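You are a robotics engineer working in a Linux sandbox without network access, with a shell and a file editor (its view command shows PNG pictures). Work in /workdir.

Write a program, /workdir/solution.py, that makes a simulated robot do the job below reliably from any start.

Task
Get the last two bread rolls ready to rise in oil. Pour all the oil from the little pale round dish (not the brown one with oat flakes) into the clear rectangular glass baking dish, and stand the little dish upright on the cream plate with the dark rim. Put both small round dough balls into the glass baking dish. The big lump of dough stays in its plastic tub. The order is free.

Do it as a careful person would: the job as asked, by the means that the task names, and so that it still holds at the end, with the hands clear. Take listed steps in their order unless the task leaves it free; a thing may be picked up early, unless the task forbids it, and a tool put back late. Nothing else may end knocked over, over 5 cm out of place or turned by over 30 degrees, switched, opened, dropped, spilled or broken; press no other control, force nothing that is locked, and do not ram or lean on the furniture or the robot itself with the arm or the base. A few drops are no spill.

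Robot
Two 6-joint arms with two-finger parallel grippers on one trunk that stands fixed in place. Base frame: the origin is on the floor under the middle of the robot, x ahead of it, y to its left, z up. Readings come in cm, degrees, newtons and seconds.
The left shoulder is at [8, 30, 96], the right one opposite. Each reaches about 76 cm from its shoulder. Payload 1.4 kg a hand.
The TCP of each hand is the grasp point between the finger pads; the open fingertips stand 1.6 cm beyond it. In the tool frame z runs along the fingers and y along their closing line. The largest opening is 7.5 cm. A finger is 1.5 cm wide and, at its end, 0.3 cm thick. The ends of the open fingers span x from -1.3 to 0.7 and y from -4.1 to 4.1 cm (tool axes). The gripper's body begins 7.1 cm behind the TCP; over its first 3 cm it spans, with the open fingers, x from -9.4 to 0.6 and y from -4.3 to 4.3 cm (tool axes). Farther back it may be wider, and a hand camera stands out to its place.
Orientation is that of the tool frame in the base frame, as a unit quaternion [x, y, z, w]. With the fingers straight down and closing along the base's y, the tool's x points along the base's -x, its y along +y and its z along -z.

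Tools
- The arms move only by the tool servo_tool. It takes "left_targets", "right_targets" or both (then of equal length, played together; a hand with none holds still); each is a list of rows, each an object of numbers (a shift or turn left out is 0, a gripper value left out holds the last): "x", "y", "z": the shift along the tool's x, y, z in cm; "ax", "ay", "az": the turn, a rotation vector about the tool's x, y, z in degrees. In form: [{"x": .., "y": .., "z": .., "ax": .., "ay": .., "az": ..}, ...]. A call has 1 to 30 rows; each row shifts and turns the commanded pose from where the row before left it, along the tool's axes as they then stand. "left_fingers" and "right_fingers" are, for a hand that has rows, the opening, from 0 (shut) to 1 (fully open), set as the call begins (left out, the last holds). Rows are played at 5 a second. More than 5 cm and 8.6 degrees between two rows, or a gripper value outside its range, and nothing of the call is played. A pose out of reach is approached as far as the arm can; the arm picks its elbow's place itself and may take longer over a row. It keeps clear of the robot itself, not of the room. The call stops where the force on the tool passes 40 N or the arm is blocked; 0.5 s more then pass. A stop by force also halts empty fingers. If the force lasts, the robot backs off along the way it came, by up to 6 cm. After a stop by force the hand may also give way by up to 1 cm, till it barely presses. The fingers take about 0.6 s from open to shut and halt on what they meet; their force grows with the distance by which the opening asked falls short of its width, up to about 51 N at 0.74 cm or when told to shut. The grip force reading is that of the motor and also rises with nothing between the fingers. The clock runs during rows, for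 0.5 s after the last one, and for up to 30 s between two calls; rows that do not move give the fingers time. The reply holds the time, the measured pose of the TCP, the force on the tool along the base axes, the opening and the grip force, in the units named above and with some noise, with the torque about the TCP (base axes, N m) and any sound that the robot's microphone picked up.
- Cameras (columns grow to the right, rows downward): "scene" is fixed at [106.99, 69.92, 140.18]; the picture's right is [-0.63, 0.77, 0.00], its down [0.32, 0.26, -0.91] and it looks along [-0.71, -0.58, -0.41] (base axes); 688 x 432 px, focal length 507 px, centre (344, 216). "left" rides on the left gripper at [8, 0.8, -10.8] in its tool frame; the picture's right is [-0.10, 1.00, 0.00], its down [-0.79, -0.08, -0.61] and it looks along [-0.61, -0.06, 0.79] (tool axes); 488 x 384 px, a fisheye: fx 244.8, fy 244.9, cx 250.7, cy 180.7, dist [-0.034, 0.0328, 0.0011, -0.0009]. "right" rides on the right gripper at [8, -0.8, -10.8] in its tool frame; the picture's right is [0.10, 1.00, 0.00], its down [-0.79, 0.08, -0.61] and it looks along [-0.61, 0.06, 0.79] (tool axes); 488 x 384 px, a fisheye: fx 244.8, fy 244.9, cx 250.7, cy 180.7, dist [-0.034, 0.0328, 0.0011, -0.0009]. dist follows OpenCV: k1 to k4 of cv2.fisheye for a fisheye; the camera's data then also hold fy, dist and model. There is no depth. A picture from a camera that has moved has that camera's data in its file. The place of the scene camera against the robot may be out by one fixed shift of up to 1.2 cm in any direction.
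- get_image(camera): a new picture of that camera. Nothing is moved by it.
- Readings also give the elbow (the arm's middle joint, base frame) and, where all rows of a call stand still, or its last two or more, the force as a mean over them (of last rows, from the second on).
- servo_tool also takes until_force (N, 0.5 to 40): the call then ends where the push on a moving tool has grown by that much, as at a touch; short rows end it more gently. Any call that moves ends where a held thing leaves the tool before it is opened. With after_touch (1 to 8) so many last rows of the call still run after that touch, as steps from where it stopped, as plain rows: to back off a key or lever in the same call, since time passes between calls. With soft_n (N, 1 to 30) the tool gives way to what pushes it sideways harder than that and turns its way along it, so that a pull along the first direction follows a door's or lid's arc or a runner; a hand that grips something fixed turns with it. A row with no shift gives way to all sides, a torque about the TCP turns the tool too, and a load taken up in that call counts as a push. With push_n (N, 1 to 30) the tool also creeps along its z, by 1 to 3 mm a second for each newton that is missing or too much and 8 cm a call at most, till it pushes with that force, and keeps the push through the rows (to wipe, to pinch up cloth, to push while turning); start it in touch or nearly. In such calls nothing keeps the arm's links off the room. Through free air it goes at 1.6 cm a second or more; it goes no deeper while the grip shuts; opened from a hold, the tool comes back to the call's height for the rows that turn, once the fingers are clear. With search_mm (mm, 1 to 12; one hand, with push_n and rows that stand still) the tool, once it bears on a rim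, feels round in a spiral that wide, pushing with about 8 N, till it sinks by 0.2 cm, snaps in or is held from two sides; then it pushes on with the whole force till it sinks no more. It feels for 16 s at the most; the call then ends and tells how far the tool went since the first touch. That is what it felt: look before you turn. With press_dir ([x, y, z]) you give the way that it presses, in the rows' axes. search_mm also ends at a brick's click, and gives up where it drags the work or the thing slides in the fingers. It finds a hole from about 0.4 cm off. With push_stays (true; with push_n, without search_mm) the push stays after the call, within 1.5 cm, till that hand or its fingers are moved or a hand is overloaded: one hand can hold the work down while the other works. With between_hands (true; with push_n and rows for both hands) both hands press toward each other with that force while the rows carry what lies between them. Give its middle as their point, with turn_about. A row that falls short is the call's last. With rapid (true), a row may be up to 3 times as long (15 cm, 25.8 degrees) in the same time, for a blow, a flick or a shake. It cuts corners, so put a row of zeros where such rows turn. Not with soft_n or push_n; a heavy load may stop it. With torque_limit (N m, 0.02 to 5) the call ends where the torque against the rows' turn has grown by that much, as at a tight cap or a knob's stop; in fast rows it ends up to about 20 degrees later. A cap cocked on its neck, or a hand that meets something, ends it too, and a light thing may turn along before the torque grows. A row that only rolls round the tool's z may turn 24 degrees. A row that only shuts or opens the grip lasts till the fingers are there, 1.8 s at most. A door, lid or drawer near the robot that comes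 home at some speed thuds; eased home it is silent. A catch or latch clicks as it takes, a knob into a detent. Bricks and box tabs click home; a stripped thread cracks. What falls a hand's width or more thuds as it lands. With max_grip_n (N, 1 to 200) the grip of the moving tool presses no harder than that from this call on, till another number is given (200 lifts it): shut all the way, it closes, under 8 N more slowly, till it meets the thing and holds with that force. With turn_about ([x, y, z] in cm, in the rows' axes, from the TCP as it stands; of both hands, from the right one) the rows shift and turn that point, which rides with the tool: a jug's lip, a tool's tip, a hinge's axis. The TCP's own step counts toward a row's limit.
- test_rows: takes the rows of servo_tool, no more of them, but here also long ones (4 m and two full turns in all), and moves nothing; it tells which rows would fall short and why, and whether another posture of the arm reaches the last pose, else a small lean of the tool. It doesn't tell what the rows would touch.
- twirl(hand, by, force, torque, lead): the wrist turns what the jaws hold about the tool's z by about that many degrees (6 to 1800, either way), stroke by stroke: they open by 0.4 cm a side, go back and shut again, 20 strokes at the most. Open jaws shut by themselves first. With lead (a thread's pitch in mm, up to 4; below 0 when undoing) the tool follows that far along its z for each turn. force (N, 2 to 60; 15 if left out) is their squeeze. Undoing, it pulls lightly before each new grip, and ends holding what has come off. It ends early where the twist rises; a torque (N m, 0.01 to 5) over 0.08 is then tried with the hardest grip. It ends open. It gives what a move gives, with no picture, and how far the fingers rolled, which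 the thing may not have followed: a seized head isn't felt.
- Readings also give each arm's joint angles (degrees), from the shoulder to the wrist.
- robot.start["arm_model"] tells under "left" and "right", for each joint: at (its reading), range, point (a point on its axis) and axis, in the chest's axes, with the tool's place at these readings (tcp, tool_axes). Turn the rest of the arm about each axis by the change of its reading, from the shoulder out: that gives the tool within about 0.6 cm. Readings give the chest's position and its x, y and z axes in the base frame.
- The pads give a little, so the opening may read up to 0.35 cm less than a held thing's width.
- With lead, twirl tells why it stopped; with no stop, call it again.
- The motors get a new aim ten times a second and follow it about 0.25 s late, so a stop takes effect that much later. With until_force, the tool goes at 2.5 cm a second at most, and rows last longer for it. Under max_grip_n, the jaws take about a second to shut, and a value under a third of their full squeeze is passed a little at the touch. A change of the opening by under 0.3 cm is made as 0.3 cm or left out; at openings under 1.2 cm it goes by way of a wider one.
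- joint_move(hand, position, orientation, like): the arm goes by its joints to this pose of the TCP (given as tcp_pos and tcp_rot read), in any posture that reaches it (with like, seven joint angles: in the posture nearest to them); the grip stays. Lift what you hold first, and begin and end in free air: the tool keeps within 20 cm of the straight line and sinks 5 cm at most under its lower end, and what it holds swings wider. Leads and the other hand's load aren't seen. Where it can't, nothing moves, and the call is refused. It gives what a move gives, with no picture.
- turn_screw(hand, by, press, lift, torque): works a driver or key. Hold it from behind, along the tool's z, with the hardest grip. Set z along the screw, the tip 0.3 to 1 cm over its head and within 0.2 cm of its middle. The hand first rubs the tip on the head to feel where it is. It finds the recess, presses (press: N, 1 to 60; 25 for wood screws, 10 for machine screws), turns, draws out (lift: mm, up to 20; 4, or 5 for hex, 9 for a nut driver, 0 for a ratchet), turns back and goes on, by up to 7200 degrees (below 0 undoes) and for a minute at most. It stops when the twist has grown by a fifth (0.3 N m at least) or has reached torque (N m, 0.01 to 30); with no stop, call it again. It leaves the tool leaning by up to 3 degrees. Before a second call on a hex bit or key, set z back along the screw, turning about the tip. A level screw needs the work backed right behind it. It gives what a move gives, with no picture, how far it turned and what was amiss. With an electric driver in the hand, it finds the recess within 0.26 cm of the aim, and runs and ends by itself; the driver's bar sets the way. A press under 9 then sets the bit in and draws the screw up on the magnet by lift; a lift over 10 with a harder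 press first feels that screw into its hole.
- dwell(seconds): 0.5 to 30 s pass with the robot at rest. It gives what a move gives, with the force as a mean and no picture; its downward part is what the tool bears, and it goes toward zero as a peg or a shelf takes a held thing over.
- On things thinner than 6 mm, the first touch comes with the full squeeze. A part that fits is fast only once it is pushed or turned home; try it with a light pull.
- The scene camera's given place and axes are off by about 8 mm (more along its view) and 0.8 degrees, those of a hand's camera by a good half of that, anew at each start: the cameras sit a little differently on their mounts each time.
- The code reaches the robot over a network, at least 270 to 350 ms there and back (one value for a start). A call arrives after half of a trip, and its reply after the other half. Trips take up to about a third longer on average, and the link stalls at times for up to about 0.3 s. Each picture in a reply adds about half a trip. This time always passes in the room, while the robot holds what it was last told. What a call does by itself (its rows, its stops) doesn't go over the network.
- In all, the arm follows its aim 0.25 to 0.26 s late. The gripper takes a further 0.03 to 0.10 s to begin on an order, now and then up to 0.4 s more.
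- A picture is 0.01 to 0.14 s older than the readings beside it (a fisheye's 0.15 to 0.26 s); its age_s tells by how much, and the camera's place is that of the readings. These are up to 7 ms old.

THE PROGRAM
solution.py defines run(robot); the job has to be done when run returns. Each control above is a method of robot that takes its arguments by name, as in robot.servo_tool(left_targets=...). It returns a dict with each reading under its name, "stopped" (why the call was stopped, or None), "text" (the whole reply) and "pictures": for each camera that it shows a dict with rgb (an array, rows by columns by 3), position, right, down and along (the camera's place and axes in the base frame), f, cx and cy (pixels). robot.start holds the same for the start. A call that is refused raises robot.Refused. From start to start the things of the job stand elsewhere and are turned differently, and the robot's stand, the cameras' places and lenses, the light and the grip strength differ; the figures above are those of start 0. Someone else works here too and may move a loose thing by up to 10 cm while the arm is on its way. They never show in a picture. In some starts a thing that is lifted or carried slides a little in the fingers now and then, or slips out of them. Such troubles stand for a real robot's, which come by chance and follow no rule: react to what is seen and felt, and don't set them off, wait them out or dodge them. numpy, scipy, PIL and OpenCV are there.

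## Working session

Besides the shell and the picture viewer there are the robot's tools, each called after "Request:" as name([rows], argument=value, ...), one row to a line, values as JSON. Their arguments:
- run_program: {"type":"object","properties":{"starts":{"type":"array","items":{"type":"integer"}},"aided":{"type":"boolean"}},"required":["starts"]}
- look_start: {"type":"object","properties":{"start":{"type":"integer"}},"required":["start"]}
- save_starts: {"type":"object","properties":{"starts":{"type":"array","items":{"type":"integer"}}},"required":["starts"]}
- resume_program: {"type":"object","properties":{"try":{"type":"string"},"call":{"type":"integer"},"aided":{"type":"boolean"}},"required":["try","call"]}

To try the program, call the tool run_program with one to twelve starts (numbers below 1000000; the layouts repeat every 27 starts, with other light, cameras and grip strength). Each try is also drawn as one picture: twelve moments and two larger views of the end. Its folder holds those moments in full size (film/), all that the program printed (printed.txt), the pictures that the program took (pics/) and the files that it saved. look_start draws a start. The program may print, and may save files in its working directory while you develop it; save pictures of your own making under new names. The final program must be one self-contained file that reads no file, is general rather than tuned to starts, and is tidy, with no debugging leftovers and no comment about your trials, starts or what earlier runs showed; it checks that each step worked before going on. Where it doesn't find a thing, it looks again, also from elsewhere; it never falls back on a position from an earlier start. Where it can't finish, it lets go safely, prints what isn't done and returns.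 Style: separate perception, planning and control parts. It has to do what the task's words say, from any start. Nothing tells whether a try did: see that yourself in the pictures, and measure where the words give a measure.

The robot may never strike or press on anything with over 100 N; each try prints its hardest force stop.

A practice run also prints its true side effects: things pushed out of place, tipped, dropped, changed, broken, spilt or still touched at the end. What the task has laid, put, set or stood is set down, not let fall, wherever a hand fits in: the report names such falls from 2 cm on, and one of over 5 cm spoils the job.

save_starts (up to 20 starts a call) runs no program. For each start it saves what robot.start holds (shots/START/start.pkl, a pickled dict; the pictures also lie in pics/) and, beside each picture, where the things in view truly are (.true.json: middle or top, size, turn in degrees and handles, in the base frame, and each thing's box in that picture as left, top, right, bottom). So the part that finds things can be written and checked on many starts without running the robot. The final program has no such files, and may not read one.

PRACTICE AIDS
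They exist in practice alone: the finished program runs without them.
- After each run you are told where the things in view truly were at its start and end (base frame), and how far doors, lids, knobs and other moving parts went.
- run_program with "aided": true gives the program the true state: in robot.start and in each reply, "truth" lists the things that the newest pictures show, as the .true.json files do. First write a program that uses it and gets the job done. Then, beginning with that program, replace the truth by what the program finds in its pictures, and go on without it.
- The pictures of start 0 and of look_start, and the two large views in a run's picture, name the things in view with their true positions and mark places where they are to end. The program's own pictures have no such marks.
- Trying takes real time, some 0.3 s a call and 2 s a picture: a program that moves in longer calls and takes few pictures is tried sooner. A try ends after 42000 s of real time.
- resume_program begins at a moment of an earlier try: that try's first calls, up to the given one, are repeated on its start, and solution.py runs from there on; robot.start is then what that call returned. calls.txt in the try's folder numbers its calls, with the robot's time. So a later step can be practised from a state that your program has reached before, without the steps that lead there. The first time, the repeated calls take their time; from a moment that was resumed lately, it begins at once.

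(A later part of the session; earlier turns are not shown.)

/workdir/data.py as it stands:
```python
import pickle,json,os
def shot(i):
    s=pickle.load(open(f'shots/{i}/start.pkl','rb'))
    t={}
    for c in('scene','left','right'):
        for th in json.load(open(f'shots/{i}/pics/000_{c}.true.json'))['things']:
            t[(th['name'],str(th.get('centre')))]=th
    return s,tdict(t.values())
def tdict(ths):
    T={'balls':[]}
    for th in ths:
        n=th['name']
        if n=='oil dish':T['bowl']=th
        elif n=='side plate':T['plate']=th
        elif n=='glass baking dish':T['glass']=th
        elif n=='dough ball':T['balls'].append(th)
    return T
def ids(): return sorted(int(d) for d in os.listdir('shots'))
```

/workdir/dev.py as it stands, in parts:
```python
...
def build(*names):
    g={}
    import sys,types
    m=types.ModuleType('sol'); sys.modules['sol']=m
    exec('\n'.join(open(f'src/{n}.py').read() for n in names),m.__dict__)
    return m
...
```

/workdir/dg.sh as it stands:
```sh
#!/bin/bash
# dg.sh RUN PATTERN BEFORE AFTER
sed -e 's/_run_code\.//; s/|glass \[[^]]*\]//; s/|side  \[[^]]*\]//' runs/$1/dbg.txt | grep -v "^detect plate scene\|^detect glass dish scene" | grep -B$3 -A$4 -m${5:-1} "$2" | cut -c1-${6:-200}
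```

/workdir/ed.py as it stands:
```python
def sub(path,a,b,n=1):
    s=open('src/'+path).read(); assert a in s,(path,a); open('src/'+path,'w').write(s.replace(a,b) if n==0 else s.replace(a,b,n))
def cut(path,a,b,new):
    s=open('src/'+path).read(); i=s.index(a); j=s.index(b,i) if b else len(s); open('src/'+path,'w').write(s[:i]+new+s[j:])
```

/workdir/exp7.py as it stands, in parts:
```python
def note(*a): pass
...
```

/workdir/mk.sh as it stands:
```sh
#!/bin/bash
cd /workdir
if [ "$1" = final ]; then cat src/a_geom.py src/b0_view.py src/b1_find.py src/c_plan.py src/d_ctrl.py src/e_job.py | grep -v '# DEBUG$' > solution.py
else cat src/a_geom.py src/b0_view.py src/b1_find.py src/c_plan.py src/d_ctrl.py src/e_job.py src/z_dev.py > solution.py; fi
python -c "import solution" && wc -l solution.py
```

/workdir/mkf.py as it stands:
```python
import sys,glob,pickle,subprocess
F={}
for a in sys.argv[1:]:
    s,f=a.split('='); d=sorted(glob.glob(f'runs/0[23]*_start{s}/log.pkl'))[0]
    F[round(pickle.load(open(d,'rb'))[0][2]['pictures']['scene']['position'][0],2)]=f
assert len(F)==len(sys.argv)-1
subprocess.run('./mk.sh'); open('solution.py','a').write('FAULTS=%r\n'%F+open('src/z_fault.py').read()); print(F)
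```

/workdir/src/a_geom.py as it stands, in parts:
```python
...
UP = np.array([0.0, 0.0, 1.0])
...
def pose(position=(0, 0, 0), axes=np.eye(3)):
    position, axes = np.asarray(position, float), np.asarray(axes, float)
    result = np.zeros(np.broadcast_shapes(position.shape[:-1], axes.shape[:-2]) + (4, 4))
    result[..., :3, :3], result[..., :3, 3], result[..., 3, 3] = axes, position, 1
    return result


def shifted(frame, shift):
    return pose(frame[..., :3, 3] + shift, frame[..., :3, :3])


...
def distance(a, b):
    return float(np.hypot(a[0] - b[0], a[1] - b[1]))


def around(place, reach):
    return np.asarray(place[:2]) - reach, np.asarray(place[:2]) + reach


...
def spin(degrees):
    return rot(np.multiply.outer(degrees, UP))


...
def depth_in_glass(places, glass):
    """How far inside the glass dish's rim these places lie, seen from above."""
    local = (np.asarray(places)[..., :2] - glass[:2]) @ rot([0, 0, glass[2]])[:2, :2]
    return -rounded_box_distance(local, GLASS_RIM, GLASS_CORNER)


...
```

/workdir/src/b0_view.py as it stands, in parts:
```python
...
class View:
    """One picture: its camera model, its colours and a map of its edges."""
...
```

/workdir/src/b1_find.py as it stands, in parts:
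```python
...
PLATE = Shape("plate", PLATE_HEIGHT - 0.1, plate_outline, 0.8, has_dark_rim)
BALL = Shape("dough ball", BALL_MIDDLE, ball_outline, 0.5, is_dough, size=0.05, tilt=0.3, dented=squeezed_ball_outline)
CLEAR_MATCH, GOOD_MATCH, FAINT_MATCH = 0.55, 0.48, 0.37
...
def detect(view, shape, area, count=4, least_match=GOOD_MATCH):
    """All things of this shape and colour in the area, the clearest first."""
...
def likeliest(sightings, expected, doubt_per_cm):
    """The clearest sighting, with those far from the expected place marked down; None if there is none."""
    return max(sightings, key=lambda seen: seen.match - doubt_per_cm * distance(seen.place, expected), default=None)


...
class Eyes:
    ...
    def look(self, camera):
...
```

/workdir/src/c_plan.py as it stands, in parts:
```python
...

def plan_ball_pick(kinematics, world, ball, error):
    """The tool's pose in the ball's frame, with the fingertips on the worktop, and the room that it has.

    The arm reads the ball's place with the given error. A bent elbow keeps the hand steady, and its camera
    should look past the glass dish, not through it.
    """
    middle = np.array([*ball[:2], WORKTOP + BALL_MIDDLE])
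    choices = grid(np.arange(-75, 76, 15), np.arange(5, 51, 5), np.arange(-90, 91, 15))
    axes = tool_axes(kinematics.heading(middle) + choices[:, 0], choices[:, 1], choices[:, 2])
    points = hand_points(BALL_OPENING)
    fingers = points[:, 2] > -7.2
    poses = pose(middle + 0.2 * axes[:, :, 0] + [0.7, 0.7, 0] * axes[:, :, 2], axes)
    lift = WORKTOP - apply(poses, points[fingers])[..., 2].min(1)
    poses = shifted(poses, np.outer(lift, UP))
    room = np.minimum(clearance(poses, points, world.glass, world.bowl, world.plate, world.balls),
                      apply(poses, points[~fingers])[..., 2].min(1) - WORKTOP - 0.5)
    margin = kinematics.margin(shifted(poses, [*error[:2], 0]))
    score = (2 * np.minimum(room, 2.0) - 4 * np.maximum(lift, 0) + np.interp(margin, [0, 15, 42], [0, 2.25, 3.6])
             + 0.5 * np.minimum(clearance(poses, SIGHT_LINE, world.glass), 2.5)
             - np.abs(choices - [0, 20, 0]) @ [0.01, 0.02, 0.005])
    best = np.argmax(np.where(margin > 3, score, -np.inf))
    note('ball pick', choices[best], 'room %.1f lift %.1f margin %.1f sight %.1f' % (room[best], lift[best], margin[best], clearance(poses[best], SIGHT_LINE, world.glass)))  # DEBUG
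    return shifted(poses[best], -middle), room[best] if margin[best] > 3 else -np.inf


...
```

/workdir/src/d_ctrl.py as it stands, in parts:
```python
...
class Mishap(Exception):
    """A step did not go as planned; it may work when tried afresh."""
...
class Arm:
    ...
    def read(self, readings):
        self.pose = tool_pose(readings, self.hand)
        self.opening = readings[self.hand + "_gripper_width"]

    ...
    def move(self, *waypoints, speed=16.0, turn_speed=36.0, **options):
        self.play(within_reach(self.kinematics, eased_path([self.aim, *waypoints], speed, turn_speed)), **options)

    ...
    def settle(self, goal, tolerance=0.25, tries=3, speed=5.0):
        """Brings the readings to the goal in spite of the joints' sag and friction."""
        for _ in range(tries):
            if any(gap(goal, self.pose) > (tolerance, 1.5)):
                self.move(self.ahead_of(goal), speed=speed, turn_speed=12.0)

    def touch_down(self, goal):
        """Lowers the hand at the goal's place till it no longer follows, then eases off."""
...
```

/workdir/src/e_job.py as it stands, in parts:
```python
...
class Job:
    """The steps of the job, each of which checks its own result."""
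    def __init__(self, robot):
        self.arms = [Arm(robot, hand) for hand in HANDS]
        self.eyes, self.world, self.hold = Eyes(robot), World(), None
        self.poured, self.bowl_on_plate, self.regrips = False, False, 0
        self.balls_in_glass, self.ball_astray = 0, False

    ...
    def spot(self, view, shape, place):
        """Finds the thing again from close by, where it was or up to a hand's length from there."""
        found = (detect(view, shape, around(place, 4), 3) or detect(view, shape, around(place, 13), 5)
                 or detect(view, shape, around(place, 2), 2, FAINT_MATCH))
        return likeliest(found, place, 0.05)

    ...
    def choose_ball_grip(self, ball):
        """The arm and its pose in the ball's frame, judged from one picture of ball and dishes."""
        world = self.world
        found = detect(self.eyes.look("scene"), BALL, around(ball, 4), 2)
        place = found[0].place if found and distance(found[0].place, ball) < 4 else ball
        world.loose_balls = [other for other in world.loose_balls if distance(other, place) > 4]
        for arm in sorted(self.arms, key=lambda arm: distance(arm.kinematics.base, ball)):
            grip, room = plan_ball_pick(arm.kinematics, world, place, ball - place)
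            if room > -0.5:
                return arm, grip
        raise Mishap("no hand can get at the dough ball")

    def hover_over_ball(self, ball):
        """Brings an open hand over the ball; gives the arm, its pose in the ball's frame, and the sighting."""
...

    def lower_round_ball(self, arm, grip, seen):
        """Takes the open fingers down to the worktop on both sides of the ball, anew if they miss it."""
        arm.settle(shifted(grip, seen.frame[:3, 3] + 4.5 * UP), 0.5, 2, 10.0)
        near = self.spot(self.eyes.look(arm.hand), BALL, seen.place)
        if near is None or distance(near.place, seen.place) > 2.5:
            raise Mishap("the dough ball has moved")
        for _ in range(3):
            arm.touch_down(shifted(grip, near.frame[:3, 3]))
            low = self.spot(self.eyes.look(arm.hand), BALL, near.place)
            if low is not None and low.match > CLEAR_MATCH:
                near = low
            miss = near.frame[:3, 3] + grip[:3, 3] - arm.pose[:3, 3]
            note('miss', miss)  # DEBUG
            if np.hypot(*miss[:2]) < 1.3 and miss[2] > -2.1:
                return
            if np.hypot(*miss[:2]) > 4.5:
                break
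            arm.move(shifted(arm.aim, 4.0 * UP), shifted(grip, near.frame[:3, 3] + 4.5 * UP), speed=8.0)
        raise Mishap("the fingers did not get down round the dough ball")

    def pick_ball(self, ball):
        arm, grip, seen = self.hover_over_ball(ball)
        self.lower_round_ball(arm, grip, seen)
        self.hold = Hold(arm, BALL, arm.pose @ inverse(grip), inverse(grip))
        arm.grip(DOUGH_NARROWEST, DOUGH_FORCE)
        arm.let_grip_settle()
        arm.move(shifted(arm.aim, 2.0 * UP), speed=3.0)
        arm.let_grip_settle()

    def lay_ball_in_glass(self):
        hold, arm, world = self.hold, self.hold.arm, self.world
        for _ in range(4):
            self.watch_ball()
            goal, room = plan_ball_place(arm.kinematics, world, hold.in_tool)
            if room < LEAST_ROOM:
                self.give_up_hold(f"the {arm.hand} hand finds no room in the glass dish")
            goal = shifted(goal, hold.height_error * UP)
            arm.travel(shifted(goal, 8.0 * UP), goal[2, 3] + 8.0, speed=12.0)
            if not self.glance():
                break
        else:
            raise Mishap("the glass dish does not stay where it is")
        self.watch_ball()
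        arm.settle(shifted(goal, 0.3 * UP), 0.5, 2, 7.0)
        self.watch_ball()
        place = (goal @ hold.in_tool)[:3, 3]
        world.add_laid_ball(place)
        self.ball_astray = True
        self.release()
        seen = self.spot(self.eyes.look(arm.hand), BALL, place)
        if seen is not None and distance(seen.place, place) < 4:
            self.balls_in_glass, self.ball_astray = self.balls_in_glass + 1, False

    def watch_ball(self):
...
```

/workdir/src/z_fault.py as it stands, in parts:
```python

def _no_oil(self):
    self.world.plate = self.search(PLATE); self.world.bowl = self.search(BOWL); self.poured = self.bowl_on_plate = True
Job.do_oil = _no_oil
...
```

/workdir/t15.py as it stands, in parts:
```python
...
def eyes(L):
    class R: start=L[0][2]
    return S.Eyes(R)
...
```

```bash
cd /workdir; python - <<'E'
s=open('src/z_fault.py').read()
s=s.replace('''def _no_oil(self):
''','''_oil, _search, _pour, _stand, _lay = Job.do_oil, Job.search, Job.pour, Job.stand_bowl_on_plate, Job.lay_ball_in_glass
def _stale(self, key, place):
    if not self.fault.startswith('stale') or key in self.__dict__.setdefault('done', set()): return place
    self.done.add(key); a = (int(self.fault[5:]) + 70 * len(self.done)); note('STALE', key)
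    return place + [*(9 * spin(a)[:2, 0]), 0]
def _s(self, shape):
    place = _search(self, shape)
    return place if shape is PLATE else _stale(self, shape.name, place)
def _po(self): self.world.glass = _stale(self, 'glass', self.world.glass); _pour(self)
def _st(self): self.world.plate = _stale(self, 'plate', self.world.plate); _stand(self)
def _la(self): self.world.glass = _stale(self, 'glass2', self.world.glass); _lay(self)
Job.search, Job.pour, Job.stand_bowl_on_plate, Job.lay_ball_in_glass = _s, _po, _st, _la
def _no_oil(self):
    if self.fault.startswith('stale'): return _oil(self)
''')
open('src/z_fault.py','w').write(s)
E
cat > t21.py <<'E'
from dev import *
import data, multiprocessing as mp
S=build('a_geom','b0_view','b1_find'); S.note=lambda *a:None
def job(i):
    s,T=data.shot(i); v=S.View(s['pictures']['scene']); f=S.detect(v,S.BALL,S.WORK_AREA,8)
    tb=[b['centre'] for b in T['balls']]
    return '%d true %s false %s'%(i,['%.2f'%x.match for x in f if min(S.distance(x.place,b) for b in tb)<6],[('%.2f'%x.match,x.place[:2].round().tolist(),bool(S.depth_in_glass(x.place,np.array([*T['glass']['centre'][:2],T['glass'].get('turn',T['glass'].get('yaw',0))]))>-1)) for x in f if min(S.distance(x.place,b) for b in tb)>=6])
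with mp.Pool(2) as p: print('; '.join(p.map(job,data.ids())))
E
OMP_NUM_THREADS=1 python t21.py; python mkf.py 41017=lift2 41015=high2 41019=lift2 41022=high1 688880=lift1 41012=stale0 41016=stale120 41021=stale240 && python -c "import solution"
```

```text
0 true ['0.84', '0.79'] false []; 1 true ['0.73', '0.69'] false []; 2 true ['0.79', '0.77'] false []; 3 true ['0.81', '0.72'] false []; 4 true ['0.68'] false [('0.71', [42.0, 38.0], False)]; 5 true ['0.74', '0.69'] false []; 6 true ['0.76', '0.66'] false []; 7 true ['0.78', '0.75'] false []; 8 true ['0.59', '0.53'] false [('0.50', [80.0, 48.0], False)]; 9 true ['0.58', '0.56'] false []; 10 true ['0.83', '0.81'] false [('0.52', [64.0, 0.0], True)]; 11 true ['0.71', '0.70'] false []; 12 true ['0.83', '0.79'] false []; 13 true ['0.70', '0.66'] false []; 14 true ['0.81', '0.69'] false []; 15 true ['0.77', '0.70'] false [('0.54', [62.0, 3.0], True)]; 16 true ['0.80', '0.78'] false []; 17 true ['0.86', '0.79'] false []; 18 true ['0.67', '0.67'] false []; 19 true ['0.84', '0.79'] false []; 20 true ['0.84', '0.81'] false []; 21 true ['0.83', '0.80'] false []; 22 true [] false []; 23 true ['0.57', '0.54'] false []; 24 true ['0.60', '0.50'] false []; 25 true ['0.83', '0.61'] false []; 26 true ['0.84', '0.80'] false []; 27 true ['0.80', '0.68'] false []; 28 true ['0.71', '0.65'] false []; 29 true ['0.78', '0.77'] false []; 30 true ['0.68', '0.56'] false []; 31 true ['0.77', '0.76'] false []; 32 true ['0.84', '0.79'] false []; 33 true ['0.81', '0.79'] false []; 34 true ['0.72', '0.70'] false []; 35 true ['0.79', '0.66'] false []; 36 true ['0.82', '0.75'] false []; 37 true ['0.82', '0.72'] false []; 38 true ['0.76', '0.66'] false []; 39 true ['0.75', '0.68'] false []
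1412 solution.py
{np.float64(126.45): 'lift2', np.float64(110.83): 'high2', np.float64(88.7): 'lift2', np.float64(99.15): 'high1', np.float64(48.97): 'lift1', np.float64(117.87): 'stale0', np.float64(118.01): 'stale120', np.float64(79.21): 'stale240'}
```

Request:
run_program(starts=[41017,41015,41019,41022,688880,41012,41016,41021])

```text
start 41017: the program ran to its end; ended at 152 s after 78 calls; force stops 0; side effects: none; picture: runs/040_start41017/film.png
truly, at the start (base frame, cm): oil dish middle [39.4, -14.9, 91.5], turned -123.0 degrees; glass baking dish middle [52.6, 15.8, 92.7], turned 2.0 degrees; side plate middle [62.0, -10.0, 90.9], turned -90.0 degrees; dough ball middle [60.9, 36.1, 91.5]; glass dish top [52.6, 15.8, 90.5], turned 2.0 degrees; dough ball middle [48.0, 35.9, 91.5]; right bench cupboard drawer middle [60.0, -35.0, 77.9], slid to 0.0 (shut 0.0, open 47.5); middle bench cupboard drawer middle [60.0, 25.0, 77.9], slid to 0.0 (shut 0.0, open 47.5)
truly, at the end (base frame, cm): oil dish middle [39.4, -14.9, 91.5], turned -123.0 degrees; glass baking dish middle [52.6, 15.8, 92.7], turned 2.0 degrees; side plate middle [62.0, -10.0, 90.9], turned -90.0 degrees; dough ball middle [55.1, 15.2, 92.3]; glass dish top [52.6, 15.8, 90.5], turned 2.0 degrees; dough ball middle [45.8, 14.4, 92.1]
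truly, parts that move: right bench cupboard drawer slides from 0 (shut) to 475 (open) mm: 0 at the start, 0 to 0 on the way, 0 at the end; middle bench cupboard drawer slides from 0 (shut) to 475 (open) mm: 0 at the start, 0 to 0 on the way, 0 at the end; kitchen scale tare button slides from 0 (shut) to 2 (open) mm: -0 at the start, -0 to -0 on the way, -0 at the end
fault lift2
stopped in row 1 (left hand): the held thing left the tool; the commanded pose is now the measured one; looking again
the dough ball has slipped out; looking again

start 41015: the program ran to its end; ended at 203 s after 102 calls; force stops 0; side effects: none; picture: runs/040_start41015/film.png
truly, at the start (base frame, cm): oil dish middle [46.6, 0.8, 91.5], turned -172.0 degrees; glass baking dish middle [53.5, 29.2, 92.7], turned 175.0 degrees; side plate middle [62.0, 0.0, 90.9], turned -90.0 degrees; dough ball middle [60.9, 46.1, 91.5]; glass dish top [53.5, 29.2, 90.5], turned 175.0 degrees; dough ball middle [48.0, 45.9, 91.5]; right bench cupboard drawer middle [60.0, -25.0, 77.9], slid to 0.0 (shut 0.0, open 47.5)
truly, at the end (base frame, cm): oil dish middle [46.6, 0.8, 91.5], turned -172.0 degrees; glass baking dish middle [53.5, 29.2, 92.7], turned 175.0 degrees; side plate middle [62.0, 0.0, 90.9], turned -90.0 degrees; dough ball middle [59.1, 28.8, 92.3]; glass dish top [53.5, 29.2, 90.5], turned 175.0 degrees; dough ball middle [45.2, 30.5, 92.1]
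truly, parts that move: right bench cupboard drawer slides from 0 (shut) to 475 (open) mm: 0 at the start, 0 to 0 on the way, 0 at the end; middle bench cupboard drawer slides from 0 (shut) to 475 (open) mm: 0 at the start, 0 to 0 on the way, 0 at the end; kitchen scale tare button slides from 0 (shut) to 2 (open) mm: -0 at the start, -0 to -0 on the way, -0 at the end
fault high2
the dough ball has slipped out; looking again

start 41019: the program ran to its end; ended at 156 s after 78 calls; force stops 0; side effects: none; picture: runs/040_start41019/film.png
truly, at the start (base frame, cm): oil dish middle [42.8, -11.2, 91.5], turned 175.0 degrees; glass baking dish middle [52.9, 20.3, 92.7], turned -6.0 degrees; side plate middle [62.0, -5.0, 90.9], turned -90.0 degrees; dough ball middle [60.9, 41.1, 91.5]; glass dish top [52.9, 20.3, 90.5], turned -6.0 degrees; dough ball middle [48.0, 40.9, 91.5]; right bench cupboard drawer middle [60.0, -30.0, 77.9], slid to 0.0 (shut 0.0, open 47.5)
truly, at the end (base frame, cm): oil dish middle [42.8, -11.2, 91.5], turned 175.0 degrees; glass baking dish middle [52.9, 20.3, 92.7], turned -6.0 degrees; side plate middle [62.0, -5.0, 90.9], turned -90.0 degrees; dough ball middle [59.1, 24.2, 92.0]; glass dish top [52.9, 20.3, 90.5], turned -6.0 degrees; dough ball middle [45.8, 19.9, 92.1]
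truly, parts that move: right bench cupboard drawer slides from 0 (shut) to 475 (open) mm: 0 at the start, 0 to 0 on the way, 0 at the end; middle bench cupboard drawer slides from 0 (shut) to 475 (open) mm: 0 at the start, 0 to 0 on the way, 0 at the end; kitchen scale tare button slides from 0 (shut) to 2 (open) mm: -0 at the start, -0 to -0 on the way, -0 at the end
fault lift2
stopped in row 16 (left hand): the held thing left the tool; the commanded pose is now the measured one; looking again
the dough ball has slipped out; looking again

start 41022: the program ran to its end; ended at 195 s after 105 calls; force stops 0; side effects: none; picture: runs/040_start41022/film.png
truly, at the start (base frame, cm): oil dish middle [41.2, -5.2, 91.5], turned -102.0 degrees; glass baking dish middle [50.0, 23.8, 92.7], turned 179.0 degrees; side plate middle [57.0, 0.0, 90.9], turned -90.0 degrees; dough ball middle [55.9, 46.1, 91.5]; glass dish top [50.0, 23.8, 90.5], turned 179.0 degrees; dough ball middle [43.0, 45.9, 91.5]; middle bench cupboard drawer middle [55.0, 35.0, 77.9], slid to 0.0 (shut 0.0, open 47.5)
truly, at the end (base frame, cm): oil dish middle [41.2, -5.2, 91.5], turned -102.0 degrees; glass baking dish middle [50.0, 23.8, 92.7], turned 179.0 degrees; side plate middle [57.0, 0.0, 90.9], turned -90.0 degrees; dough ball middle [52.3, 23.8, 92.0]; glass dish top [50.0, 23.8, 90.5], turned 179.0 degrees; dough ball middle [42.9, 23.7, 92.2]; middle bench cupboard drawer middle [55.0, 35.0, 77.9], slid to 0.0 (shut 0.0, open 47.5)
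truly, parts that move: middle bench cupboard drawer slides from 0 (shut) to 475 (open) mm: 0 at the start, 0 to 0 on the way, 0 at the end; right bench cupboard drawer slides from 0 (shut) to 475 (open) mm: 0 at the start, 0 to 0 on the way, 0 at the end; kitchen scale tare button slides from 0 (shut) to 2 (open) mm: -0 at the start, -0 to -0 on the way, -0 at the end
fault high1
the dough ball has slipped out; looking again

start 688880: the program ran to its end; ended at 436 s after 232 calls; force stops 0; side effects: none; picture: runs/040_start688880/film.png
truly, at the start (base frame, cm): oil dish middle [46.6, 0.8, 91.5], turned -172.0 degrees; glass baking dish middle [53.5, 29.2, 92.7], turned 175.0 degrees; side plate middle [62.0, 0.0, 90.9], turned -90.0 degrees; dough ball middle [60.9, 46.1, 91.5]; glass dish top [53.5, 29.2, 90.5], turned 175.0 degrees; dough ball middle [48.0, 45.9, 91.5]; right bench cupboard drawer middle [60.0, -25.0, 77.9], slid to 0.0 (shut 0.0, open 47.5)
truly, at the end (base frame, cm): oil dish middle [46.6, 0.8, 91.5], turned -172.0 degrees; glass baking dish middle [53.5, 29.2, 92.7], turned 175.0 degrees; side plate middle [62.0, 0.0, 90.9], turned -90.0 degrees; dough ball middle [60.9, 46.1, 91.5]; glass dish top [53.5, 29.2, 90.5], turned 175.0 degrees; dough ball middle [48.3, 46.0, 91.7]
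truly, parts that move: right bench cupboard drawer slides from 0 (shut) to 475 (open) mm: 0 at the start, 0 to 0 on the way, 0 at the end; middle bench cupboard drawer slides from 0 (shut) to 475 (open) mm: 0 at the start, 0 to 0 on the way, 0 at the end
fault lift1
stopped in row 5 (left hand): the held thing left the tool; the commanded pose is now the measured one; looking again
the dough ball has slipped out; looking again
the fingers did not get down round the dough ball; looking again
the fingers did not get down round the dough ball; looking again
the fingers did not get down round the dough ball; looking again
the fingers did not get down round the dough ball; looking again
the fingers did not get down round the dough ball; looking again
the fingers did not get down round the dough ball; looking again
the fingers did not get down round the dough ball; looking again
the fingers did not get down round the dough ball; looking again
the fingers did not get down round the dough ball; looking again
the fingers did not get down round the dough ball; looking again
Not done: only 0 of the 2 dough balls are seen in the glass dish

start 41012: the program ran to its end; ended at 265 s after 131 calls; force stops 0; side effects: none; picture: runs/040_start41012/film.png
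truly, at the start (base frame, cm): oil dish middle [41.8, -6.4, 91.5], turned -75.0 degrees; glass baking dish middle [53.4, 24.3, 92.7], turned 2.0 degrees; side plate middle [62.0, 0.0, 90.9], turned -90.0 degrees; dough ball middle [60.9, 46.1, 91.5]; glass dish top [53.4, 24.3, 90.5], turned 2.0 degrees; dough ball middle [48.0, 45.9, 91.5]; right bench cupboard drawer middle [60.0, -25.0, 77.9], slid to 0.0 (shut 0.0, open 47.5)
truly, at the end (base frame, cm): oil dish middle [61.8, 0.3, 91.9], turned -31.0 degrees; glass baking dish middle [53.4, 24.3, 92.7], turned 2.0 degrees; side plate middle [62.0, 0.0, 90.9], turned -90.0 degrees; dough ball middle [45.6, 24.4, 92.1]; glass dish top [53.4, 24.3, 90.5], turned 2.0 degrees; dough ball middle [58.8, 24.8, 92.1]
truly, parts that move: right bench cupboard drawer slides from 0 (shut) to 475 (open) mm: 0 at the start, 0 to 0 on the way, 0 at the end; middle bench cupboard drawer slides from 0 (shut) to 475 (open) mm: 0 at the start, 0 to 0 on the way, 0 at the end; kitchen scale tare button slides from 0 (shut) to 2 (open) mm: -0 at the start, -0 to -0 on the way, -0 at the end
fault stale0

start 41016: the program ran to its end; ended at 273 s after 137 calls; force stops 0; side effects: none; picture: runs/040_start41016/film.png
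truly, at the start (base frame, cm): oil dish middle [36.1, -14.0, 91.5], turned 47.0 degrees; glass baking dish middle [46.3, 20.5, 92.7], turned 177.0 degrees; side plate middle [57.0, -5.0, 90.9], turned -90.0 degrees; dough ball middle [55.9, 41.1, 91.5]; glass dish top [46.3, 20.5, 90.5], turned 177.0 degrees; dough ball middle [43.0, 40.9, 91.5]; right bench cupboard drawer middle [55.0, -30.0, 77.9], slid to 0.0 (shut 0.0, open 47.5); middle bench cupboard drawer middle [55.0, 30.0, 77.9], slid to 0.0 (shut 0.0, open 47.5)
truly, at the end (base frame, cm): oil dish middle [57.0, -5.1, 91.9], turned 100.0 degrees; glass baking dish middle [46.3, 20.5, 92.7], turned 177.0 degrees; side plate middle [57.0, -5.0, 90.9], turned -90.0 degrees; dough ball middle [50.7, 21.0, 92.1]; glass dish top [46.3, 20.5, 90.5], turned 177.0 degrees; dough ball middle [37.9, 21.6, 92.1]; middle bench cupboard drawer middle [55.0, 30.0, 77.9], slid to 0.0 (shut 0.0, open 47.5)
truly, parts that move: right bench cupboard drawer slides from 0 (shut) to 475 (open) mm: 0 at the start, 0 to 0 on the way, 0 at the end; middle bench cupboard drawer slides from 0 (shut) to 475 (open) mm: 0 at the start, 0 to 0 on the way, 0 at the end; kitchen scale tare button slides from 0 (shut) to 2 (open) mm: -0 at the start, -0 to -0 on the way, -0 at the end
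fault stale120

start 41021: the program ran to its end; ended at 311 s after 146 calls; force stops 0; side effects: none; picture: runs/040_start41021/film.png
truly, at the start (base frame, cm): oil dish middle [40.2, -10.6, 91.5], turned 158.0 degrees; glass baking dish middle [51.0, 25.0, 92.7], turned 0.0 degrees; side plate middle [57.0, 0.0, 90.9], turned -90.0 degrees; dough ball middle [55.9, 46.1, 91.5]; glass dish top [51.0, 25.0, 90.5], turned 0.0 degrees; dough ball middle [43.0, 45.9, 91.5]; middle bench cupboard drawer middle [55.0, 35.0, 77.9], slid to 0.0 (shut 0.0, open 47.5)
truly, at the end (base frame, cm): oil dish middle [57.0, 0.0, 91.9], turned -160.0 degrees; glass baking dish middle [51.0, 25.0, 92.7], turned 0.0 degrees; side plate middle [57.0, 0.0, 90.9], turned -90.0 degrees; dough ball middle [54.6, 25.4, 92.1]; glass dish top [51.0, 25.0, 90.5], turned 0.0 degrees; dough ball middle [44.6, 25.0, 92.1]
truly, parts that move: middle bench cupboard drawer slides from 0 (shut) to 475 (open) mm: 0 at the start, 0 to 0 on the way, 0 at the end; right bench cupboard drawer slides from 0 (shut) to 475 (open) mm: 0 at the start, 0 to 0 on the way, 0 at the end; kitchen scale tare button slides from 0 (shut) to 2 (open) mm: -0 at the start, -0 to -0 on the way, -0 at the end
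fault stale240
no hand can get at the oil dish; looking again
```

```bash
cd /workdir; ./dg.sh 040_start688880 "slipped out" 0 75 1 190 | grep -v "scene.*glance" | tail -n +8; grep -h "^miss" runs/040_start688880/dbg.txt | tr '\n' ' '
```

```text
PIC #49 left _s.search.look_down_on 
detect dough ball hand [('0.78*', [48.5, 46.3, 0.0]), ('0.78', [48.5, 46.3, 0.0]), ('0.74*', [61.7, 47.2, 0.0]), ('0.74', [61.8, 47.2, 0.0])] [-0.02  0.03] [48.53 46.34 92.53]
PIC #50 scene pick_ball.hover_over_ball.choose_ball_grip 
detect dough ball scene [('0.64*', [48.2, 45.3, 0.0]), ('0.28c', [51.4, 42.4, 0.0])]
ball pick [ 45.  10. -15.] room 2.4 lift 0.1 margin 18.0 sight 1.0
  left t=102.4 aim [ 48.54  46.27 100.31] lag [-0.16 -0.15  0.19] [-0.1 -0.2 -0.3] open 6.79 F [-4.4, -2.9, -2.4] 
PIC #52 left _p.pick_ball.hover_over_ball 
detect dough ball hand [('0.61*', [48.8, 46.5, 0.0]), ('0.61', [48.7, 46.5, 0.0]), ('0.26', [53.0, 46.4, 0.0])] [-0.   -0.06] [48.75 46.49 92.35]
  left t=106.5 aim [48.93 46.55 96.72] lag [-0.03 -0.09  0.31] [-0.  -0.5 -0.1] open 6.79 F [-10.1, -4.9, -3.2] 
PIC #55 left pick_ball._l.lower_round_ball 
detect dough ball hand [('0.60*', [48.6, 46.3, 0.0]), ('0.60', [48.6, 46.5, 0.0]), ('0.25c', [51.9, 42.3, 0.0])] [-0.    0.02] [48.59 46.35 92.38]
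  left t=109.8 aim [48.64 46.35 93.23] lag [-0.1  -0.11 -0.44] [-0.5  0.6 -0. ] open 6.79 F [6.2, 2.1, 1.3] 
  left t=111.3 aim [48.71 46.37 92.63] lag [-0.03 -0.   -0.48] [-0.4  0.7  0.1] open 6.79 F [7.1, 2.9, 0.8] 
  left t=112.9 aim [48.63 46.26 92.03] lag [ 0.01 -0.01 -0.07] [-0.1  0.5  0.2] open 6.79 F [10.2, 5.0, 4.2] 
  left t=114.4 aim [48.6  46.28 91.43] lag [0.01 0.03 0.49] [ 0.2 -0.3  0.3] open 6.79 F [5.5, 3.3, 5.1] 
  left t=115.9 aim [48.6  46.23 90.83] lag [0.01 0.03 1.05] [ 0.5 -0.9  0.2] open 6.79 F [-0.6, 0.4, 3.4] 
  left t=117.6 aim [48.6  46.23 91.88] lag [-0.06  0.06  0.28] [ 0.4 -0.4  0.2] open 6.79 F [-5.6, -2.9, -1.1] 
PIC #62 left pick_ball._l.lower_round_ball 
detect dough ball hand [('0.39', [48.8, 48.6, 0.0]), ('0.36', [50.1, 48.4, 0.0]), ('0.23c', [48.2, 41.8, 0.0])]
detect dough ball hand [('0.57*', [61.2, 47.9, 0.0]), ('0.57', [61.2, 47.9, 0.0]), ('0.39c', [57.9, 41.3, 0.0]), ('0.39c', [58.0, 41.4, 0.0])] [0.06 0.01] [61.15 47.89 91.85]
miss [12.63  1.52 -0.25]
MISHAP the fingers did not get down round the dough ball
  left t=124.7 aim [ 28.  46. 112.] lag [ 0.31  0.09 -0.13] [0.1 0.4 0.4] open 6.79 F [3.0, 0.4, 3.3] 
PIC #65 scene do_balls.take_stock 
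detect dough ball scene [('0.81*', [60.7, 45.3, 0.0]), ('0.67c', [46.6, 0.0, 0.0]), ('0.67c', [46.6, 0.1, 0.0]), ('0.67c', [46.6, 0.1, 0.0])]
PIC #66 scene do_balls._s.search 
detect dough ball scene [('0.81*', [60.7, 45.3, 0.0]), ('0.67c', [46.7, 0.0, 0.0]), ('0.67c', [46.7, 0.0, 0.0]), ('0.67c', [46.7, 0.0, 0.0])]
  left t=131.4 aim [ 39.79  42.29 109.  ] lag [-0.02  0.05  0.08] [ 0.  -0.4  0.1] open 7.50 F [-6.5, -2.0, -6.7] 
PIC #68 left _s.search.look_down_on 
detect dough ball hand [('0.79*', [48.5, 46.3, 0.0]), ('0.79', [48.5, 46.3, 0.0]), ('0.70*', [61.7, 47.2, 0.0]), ('0.70', [61.8, 47.2, 0.0])] [-0.01 -0.06] [48.46 46.31 92.55]
PIC #69 scene pick_ball.hover_over_ball.choose_ball_grip 
detect dough ball scene [('0.64*', [48.2, 45.3, 0.0]), ('0.28', [51.5, 42.7, 0.0])]
ball pick [ 45.  10. -15.] room 2.4 lift 0.1 margin 18.1 sight 1.0
  left t=137.8 aim [ 48.48  46.21 100.31] lag [-0.09 -0.13  0.29] [ 0.1 -0.2 -0.1] open 6.79 F [-6.4, -3.0, -2.7] 
PIC #71 left _p.pick_ball.hover_over_ball 
detect dough ball hand [('0.65*', [48.7, 46.4, 0.0]), ('0.65', [48.8, 46.5, 0.0]), ('0.65', [48.7, 46.4, 0.0])] [ 0.01 -0.03] [48.71 46.39 92.53]
  left t=141.7 aim [48.82 46.44 96.8 ] lag [-0.04 -0.01  0.53] [ 0.4 -0.8  0. ] open 6.79 F [-2.2, -1.9, 0.5] 
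PIC #74 left pick_ball._l.lower_round_ball 
detect dough ball hand [('0.58*', [48.6, 46.5, 0.0]), ('0.58', [48.6, 46.6, 0.0]), ('0.24c', [51.9, 42.3, 0.0])] [-0.02  0.04] [48.61 46.5  92.29]
  left t=145.1 aim [48.66 46.43 92.91] lag [-0.    0.07 -0.35] [-0.2  0.5  0.2] open 6.79 F [1.7, -0.9, -0.3] 
  left t=146.6 aim [48.63 46.34 92.31] lag [-0.02  0.06 -0.39] [-0.4  0.7  0.3] open 6.79 F [7.1, 2.9, 1.8] 
  left t=148.1 aim [48.65 46.36 91.71] lag [-0.05 -0.01  0.23] [-0.2  0.1  0.3] open 6.79 F [5.2, 2.0, 3.5] 
  left t=149.7 aim [48.67 46.43 91.11] lag [-0.08 -0.04  0.77] [ 0.  -0.4  0.3] open 6.79 F [-2.8, -0.7, 1.4] 
  left t=151.1 aim [48.71 46.46 90.51] lag [-0.12 -0.05  1.33] [ 0.3 -0.9  0.2] open 6.79 F [-5.6, -2.2, 1.8] 
  left t=152.8 aim [48.71 46.46 91.84] lag [ 0.06 -0.01  0.25] [ 0.1 -0.4  0.3] open 6.79 F [-8.0, -3.2, -2.7] 
PIC #81 left pick_ball._l.lower_round_ball 
detect dough ball hand [('0.42', [48.8, 48.6, 0.0]), ('0.42', [48.8, 48.6, 0.0]), ('0.15c', [48.6, 42.2, 0.0])]
detect dough ball hand [('0.65*', [60.4, 47.0, 0.0]), ('0.65', [60.3, 46.9, 0.0]), ('0.42', [48.8, 48.6, 0.0]), ('0.39c', [57.7, 41.4, 0.0])] [-0.07 -0.04] [60.38 47.01 92.48]
miss [11.63  0.47  0.45]
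MISHAP the fingers did not get down round the dough ball
  left t=160.0 aim [ 28.  46. 112.] lag [ 0.19  0.08 -0.12] [-0.   0.2  0.5] open 6.79 F [3.4, -0.1, 3.0] 
PIC #84 scene do_balls.take_stock 
detect dough ball scene [('0.81*', [60.7, 45.3, 0.0]), ('0.68c', [46.7, 0.0, 0.0]), ('0.68c', [46.6, 0.1, 0.0]), ('0.68c', [46.7, 0.1, 0.0])]
PIC #85 scene do_balls._s.search 
detect dough ball scene [('0.82*', [60.7, 45.3, 0.0]), ('0.68c', [46.7, 0.0, 0.0]), ('0.68c', [46.7, 0.0, 0.0]), ('0.68c', [46.7, 0.0, 0.0])]
  left t=166.6 aim [ 39.79  42.26 109.  ] lag [-0.2   0.01  0.13] [ 0.1 -0.3 -0.3] open 7.50 F [0.2, 1.5, 1.1] 
PIC #87 left _s.search.look_down_on 
detect dough ball hand [('0.81*', [48.6, 46.3, 0.0]), ('0.81', [48.6, 46.3, 0.0]), ('0.73*', [61.8, 47.2, 0.0]), ('0.73', [61.6, 47.1, 0.0])] [-0.02 -0.06] [48.6  46.32 92.47]
PIC #88 scene pick_ball.hover_over_ball.choose_ball_grip 
detect dough ball scene [('0.62*', [48.3, 45.3, 0.0]), ('0.27c', [51.4, 42.6, 0.0])]
ball pick [ 45.  10. -15.] room 2.4 lift 0.1 margin 17.9 sight 1.0
  left t=173.1 aim [ 48.61  46.22 100.31] lag [-0.04 -0.16  0.28] [ 0.  -0.1 -0.5] open 6.79 F [-6.2, -2.9, -3.2] 
PIC #90 left _p.pick_ball.hover_over_ball 
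detect dough ball hand [('0.64*', [48.7, 46.4, 0.0]), ('0.64', [48.7, 46.4, 0.0]), ('0.31', [52.7, 46.3, 0.0])] [ 0.   -0.02] [48.7  46.37 92.51]
miss [-0.12 -0.02 -0.55] miss [12.63  1.52 -0.25] miss [11.63  0.47  0.45] miss [11.73  0.23  0.51] miss [11.74  0.42  0.52] miss [11.68  0.38  0.6 ] miss [11.41  0.03  0.53] miss [11.82  0.3   0.1 ] miss [11.48  0.4   0.57] miss [12.63  1.5  -0.2 ] miss [11.73  0.66  0.32] 
```

```bash
cd /workdir; python - <<'E'
from ed import *
cut('e_job.py','    def lower_round_ball','    def pick_ball','''    def spot_ball(self, arm, place, least_match=FAINT_MATCH):
        """The ball, if the hand's camera sees it about where it is expected."""
        found = detect(self.eyes.look(arm.hand), BALL, around(place, 4), 3, least_match)
        return likeliest([seen for seen in found if distance(seen.place, place) < 4.2], place, 0.05)

    def lower_round_ball(self, arm, grip, seen):
        """Takes the open fingers down to the worktop on both sides of the ball, anew if they miss it."""
        arm.settle(shifted(grip, seen.frame[:3, 3] + 4.5 * UP), 0.5, 2, 10.0)
        near = self.spot_ball(arm, seen.place)
        if near is None or distance(near.place, seen.place) > 2.5:
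            raise Mishap("the dough ball has moved")
        for _ in range(3):
            arm.touch_down(shifted(grip, near.frame[:3, 3]))
            near = self.spot_ball(arm, seen.place, CLEAR_MATCH) or near
            miss = near.frame[:3, 3] + grip[:3, 3] - arm.pose[:3, 3]
            note('miss', miss)  # DEBUG
            if np.hypot(*miss[:2]) < 1.3 and miss[2] > -2.1:
                return
            arm.move(shifted(arm.aim, 4.0 * UP), shifted(grip, near.frame[:3, 3] + 4.5 * UP), speed=8.0)
        raise Mishap("the fingers did not get down round the dough ball")

''')
sub('e_job.py','''        seen = self.spot(self.eyes.look(arm.hand), BALL, place)
        if seen is not None and distance(seen.place, place) < 4:
            self.balls_in_glass, self.ball_astray = self.balls_in_glass + 1, False
''','''        if self.spot_ball(arm, place) is not None:
            self.balls_in_glass, self.ball_astray, self.ball_tries = self.balls_in_glass + 1, False, 0
''')
sub('e_job.py','self.balls_in_glass, self.ball_astray = 0, False','self.balls_in_glass, self.ball_astray, self.ball_tries = 0, False, 0')
sub('e_job.py','plan_ball_pick(arm.kinematics, world, place, ball - place)','plan_ball_pick(arm.kinematics, world, place, ball - place, self.ball_tries)')
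sub('e_job.py','''        arm, grip, seen = self.hover_over_ball(ball)
''','''        self.ball_tries += 1
        arm, grip, seen = self.hover_over_ball(ball)
''')
sub('c_plan.py','def plan_ball_pick(kinematics, world, ball, error):','def plan_ball_pick(kinematics, world, ball, error, tries):')
sub('c_plan.py','''    should look past the glass dish, not through it.
''','''    should look past the glass dish, not through it. From the third try on, other good poses get their turn.
''')
sub('c_plan.py','''             - np.abs(choices - [0, 20, 0]) @ [0.01, 0.02, 0.005])
''','''             - np.abs(choices - [0, 20, 0]) @ [0.01, 0.02, 0.005])
    if tries > 2:
        score += np.random.default_rng(tries).uniform(0, 0.8, len(score))
''')
E
./mk.sh
```

```text
1415 solution.py
```

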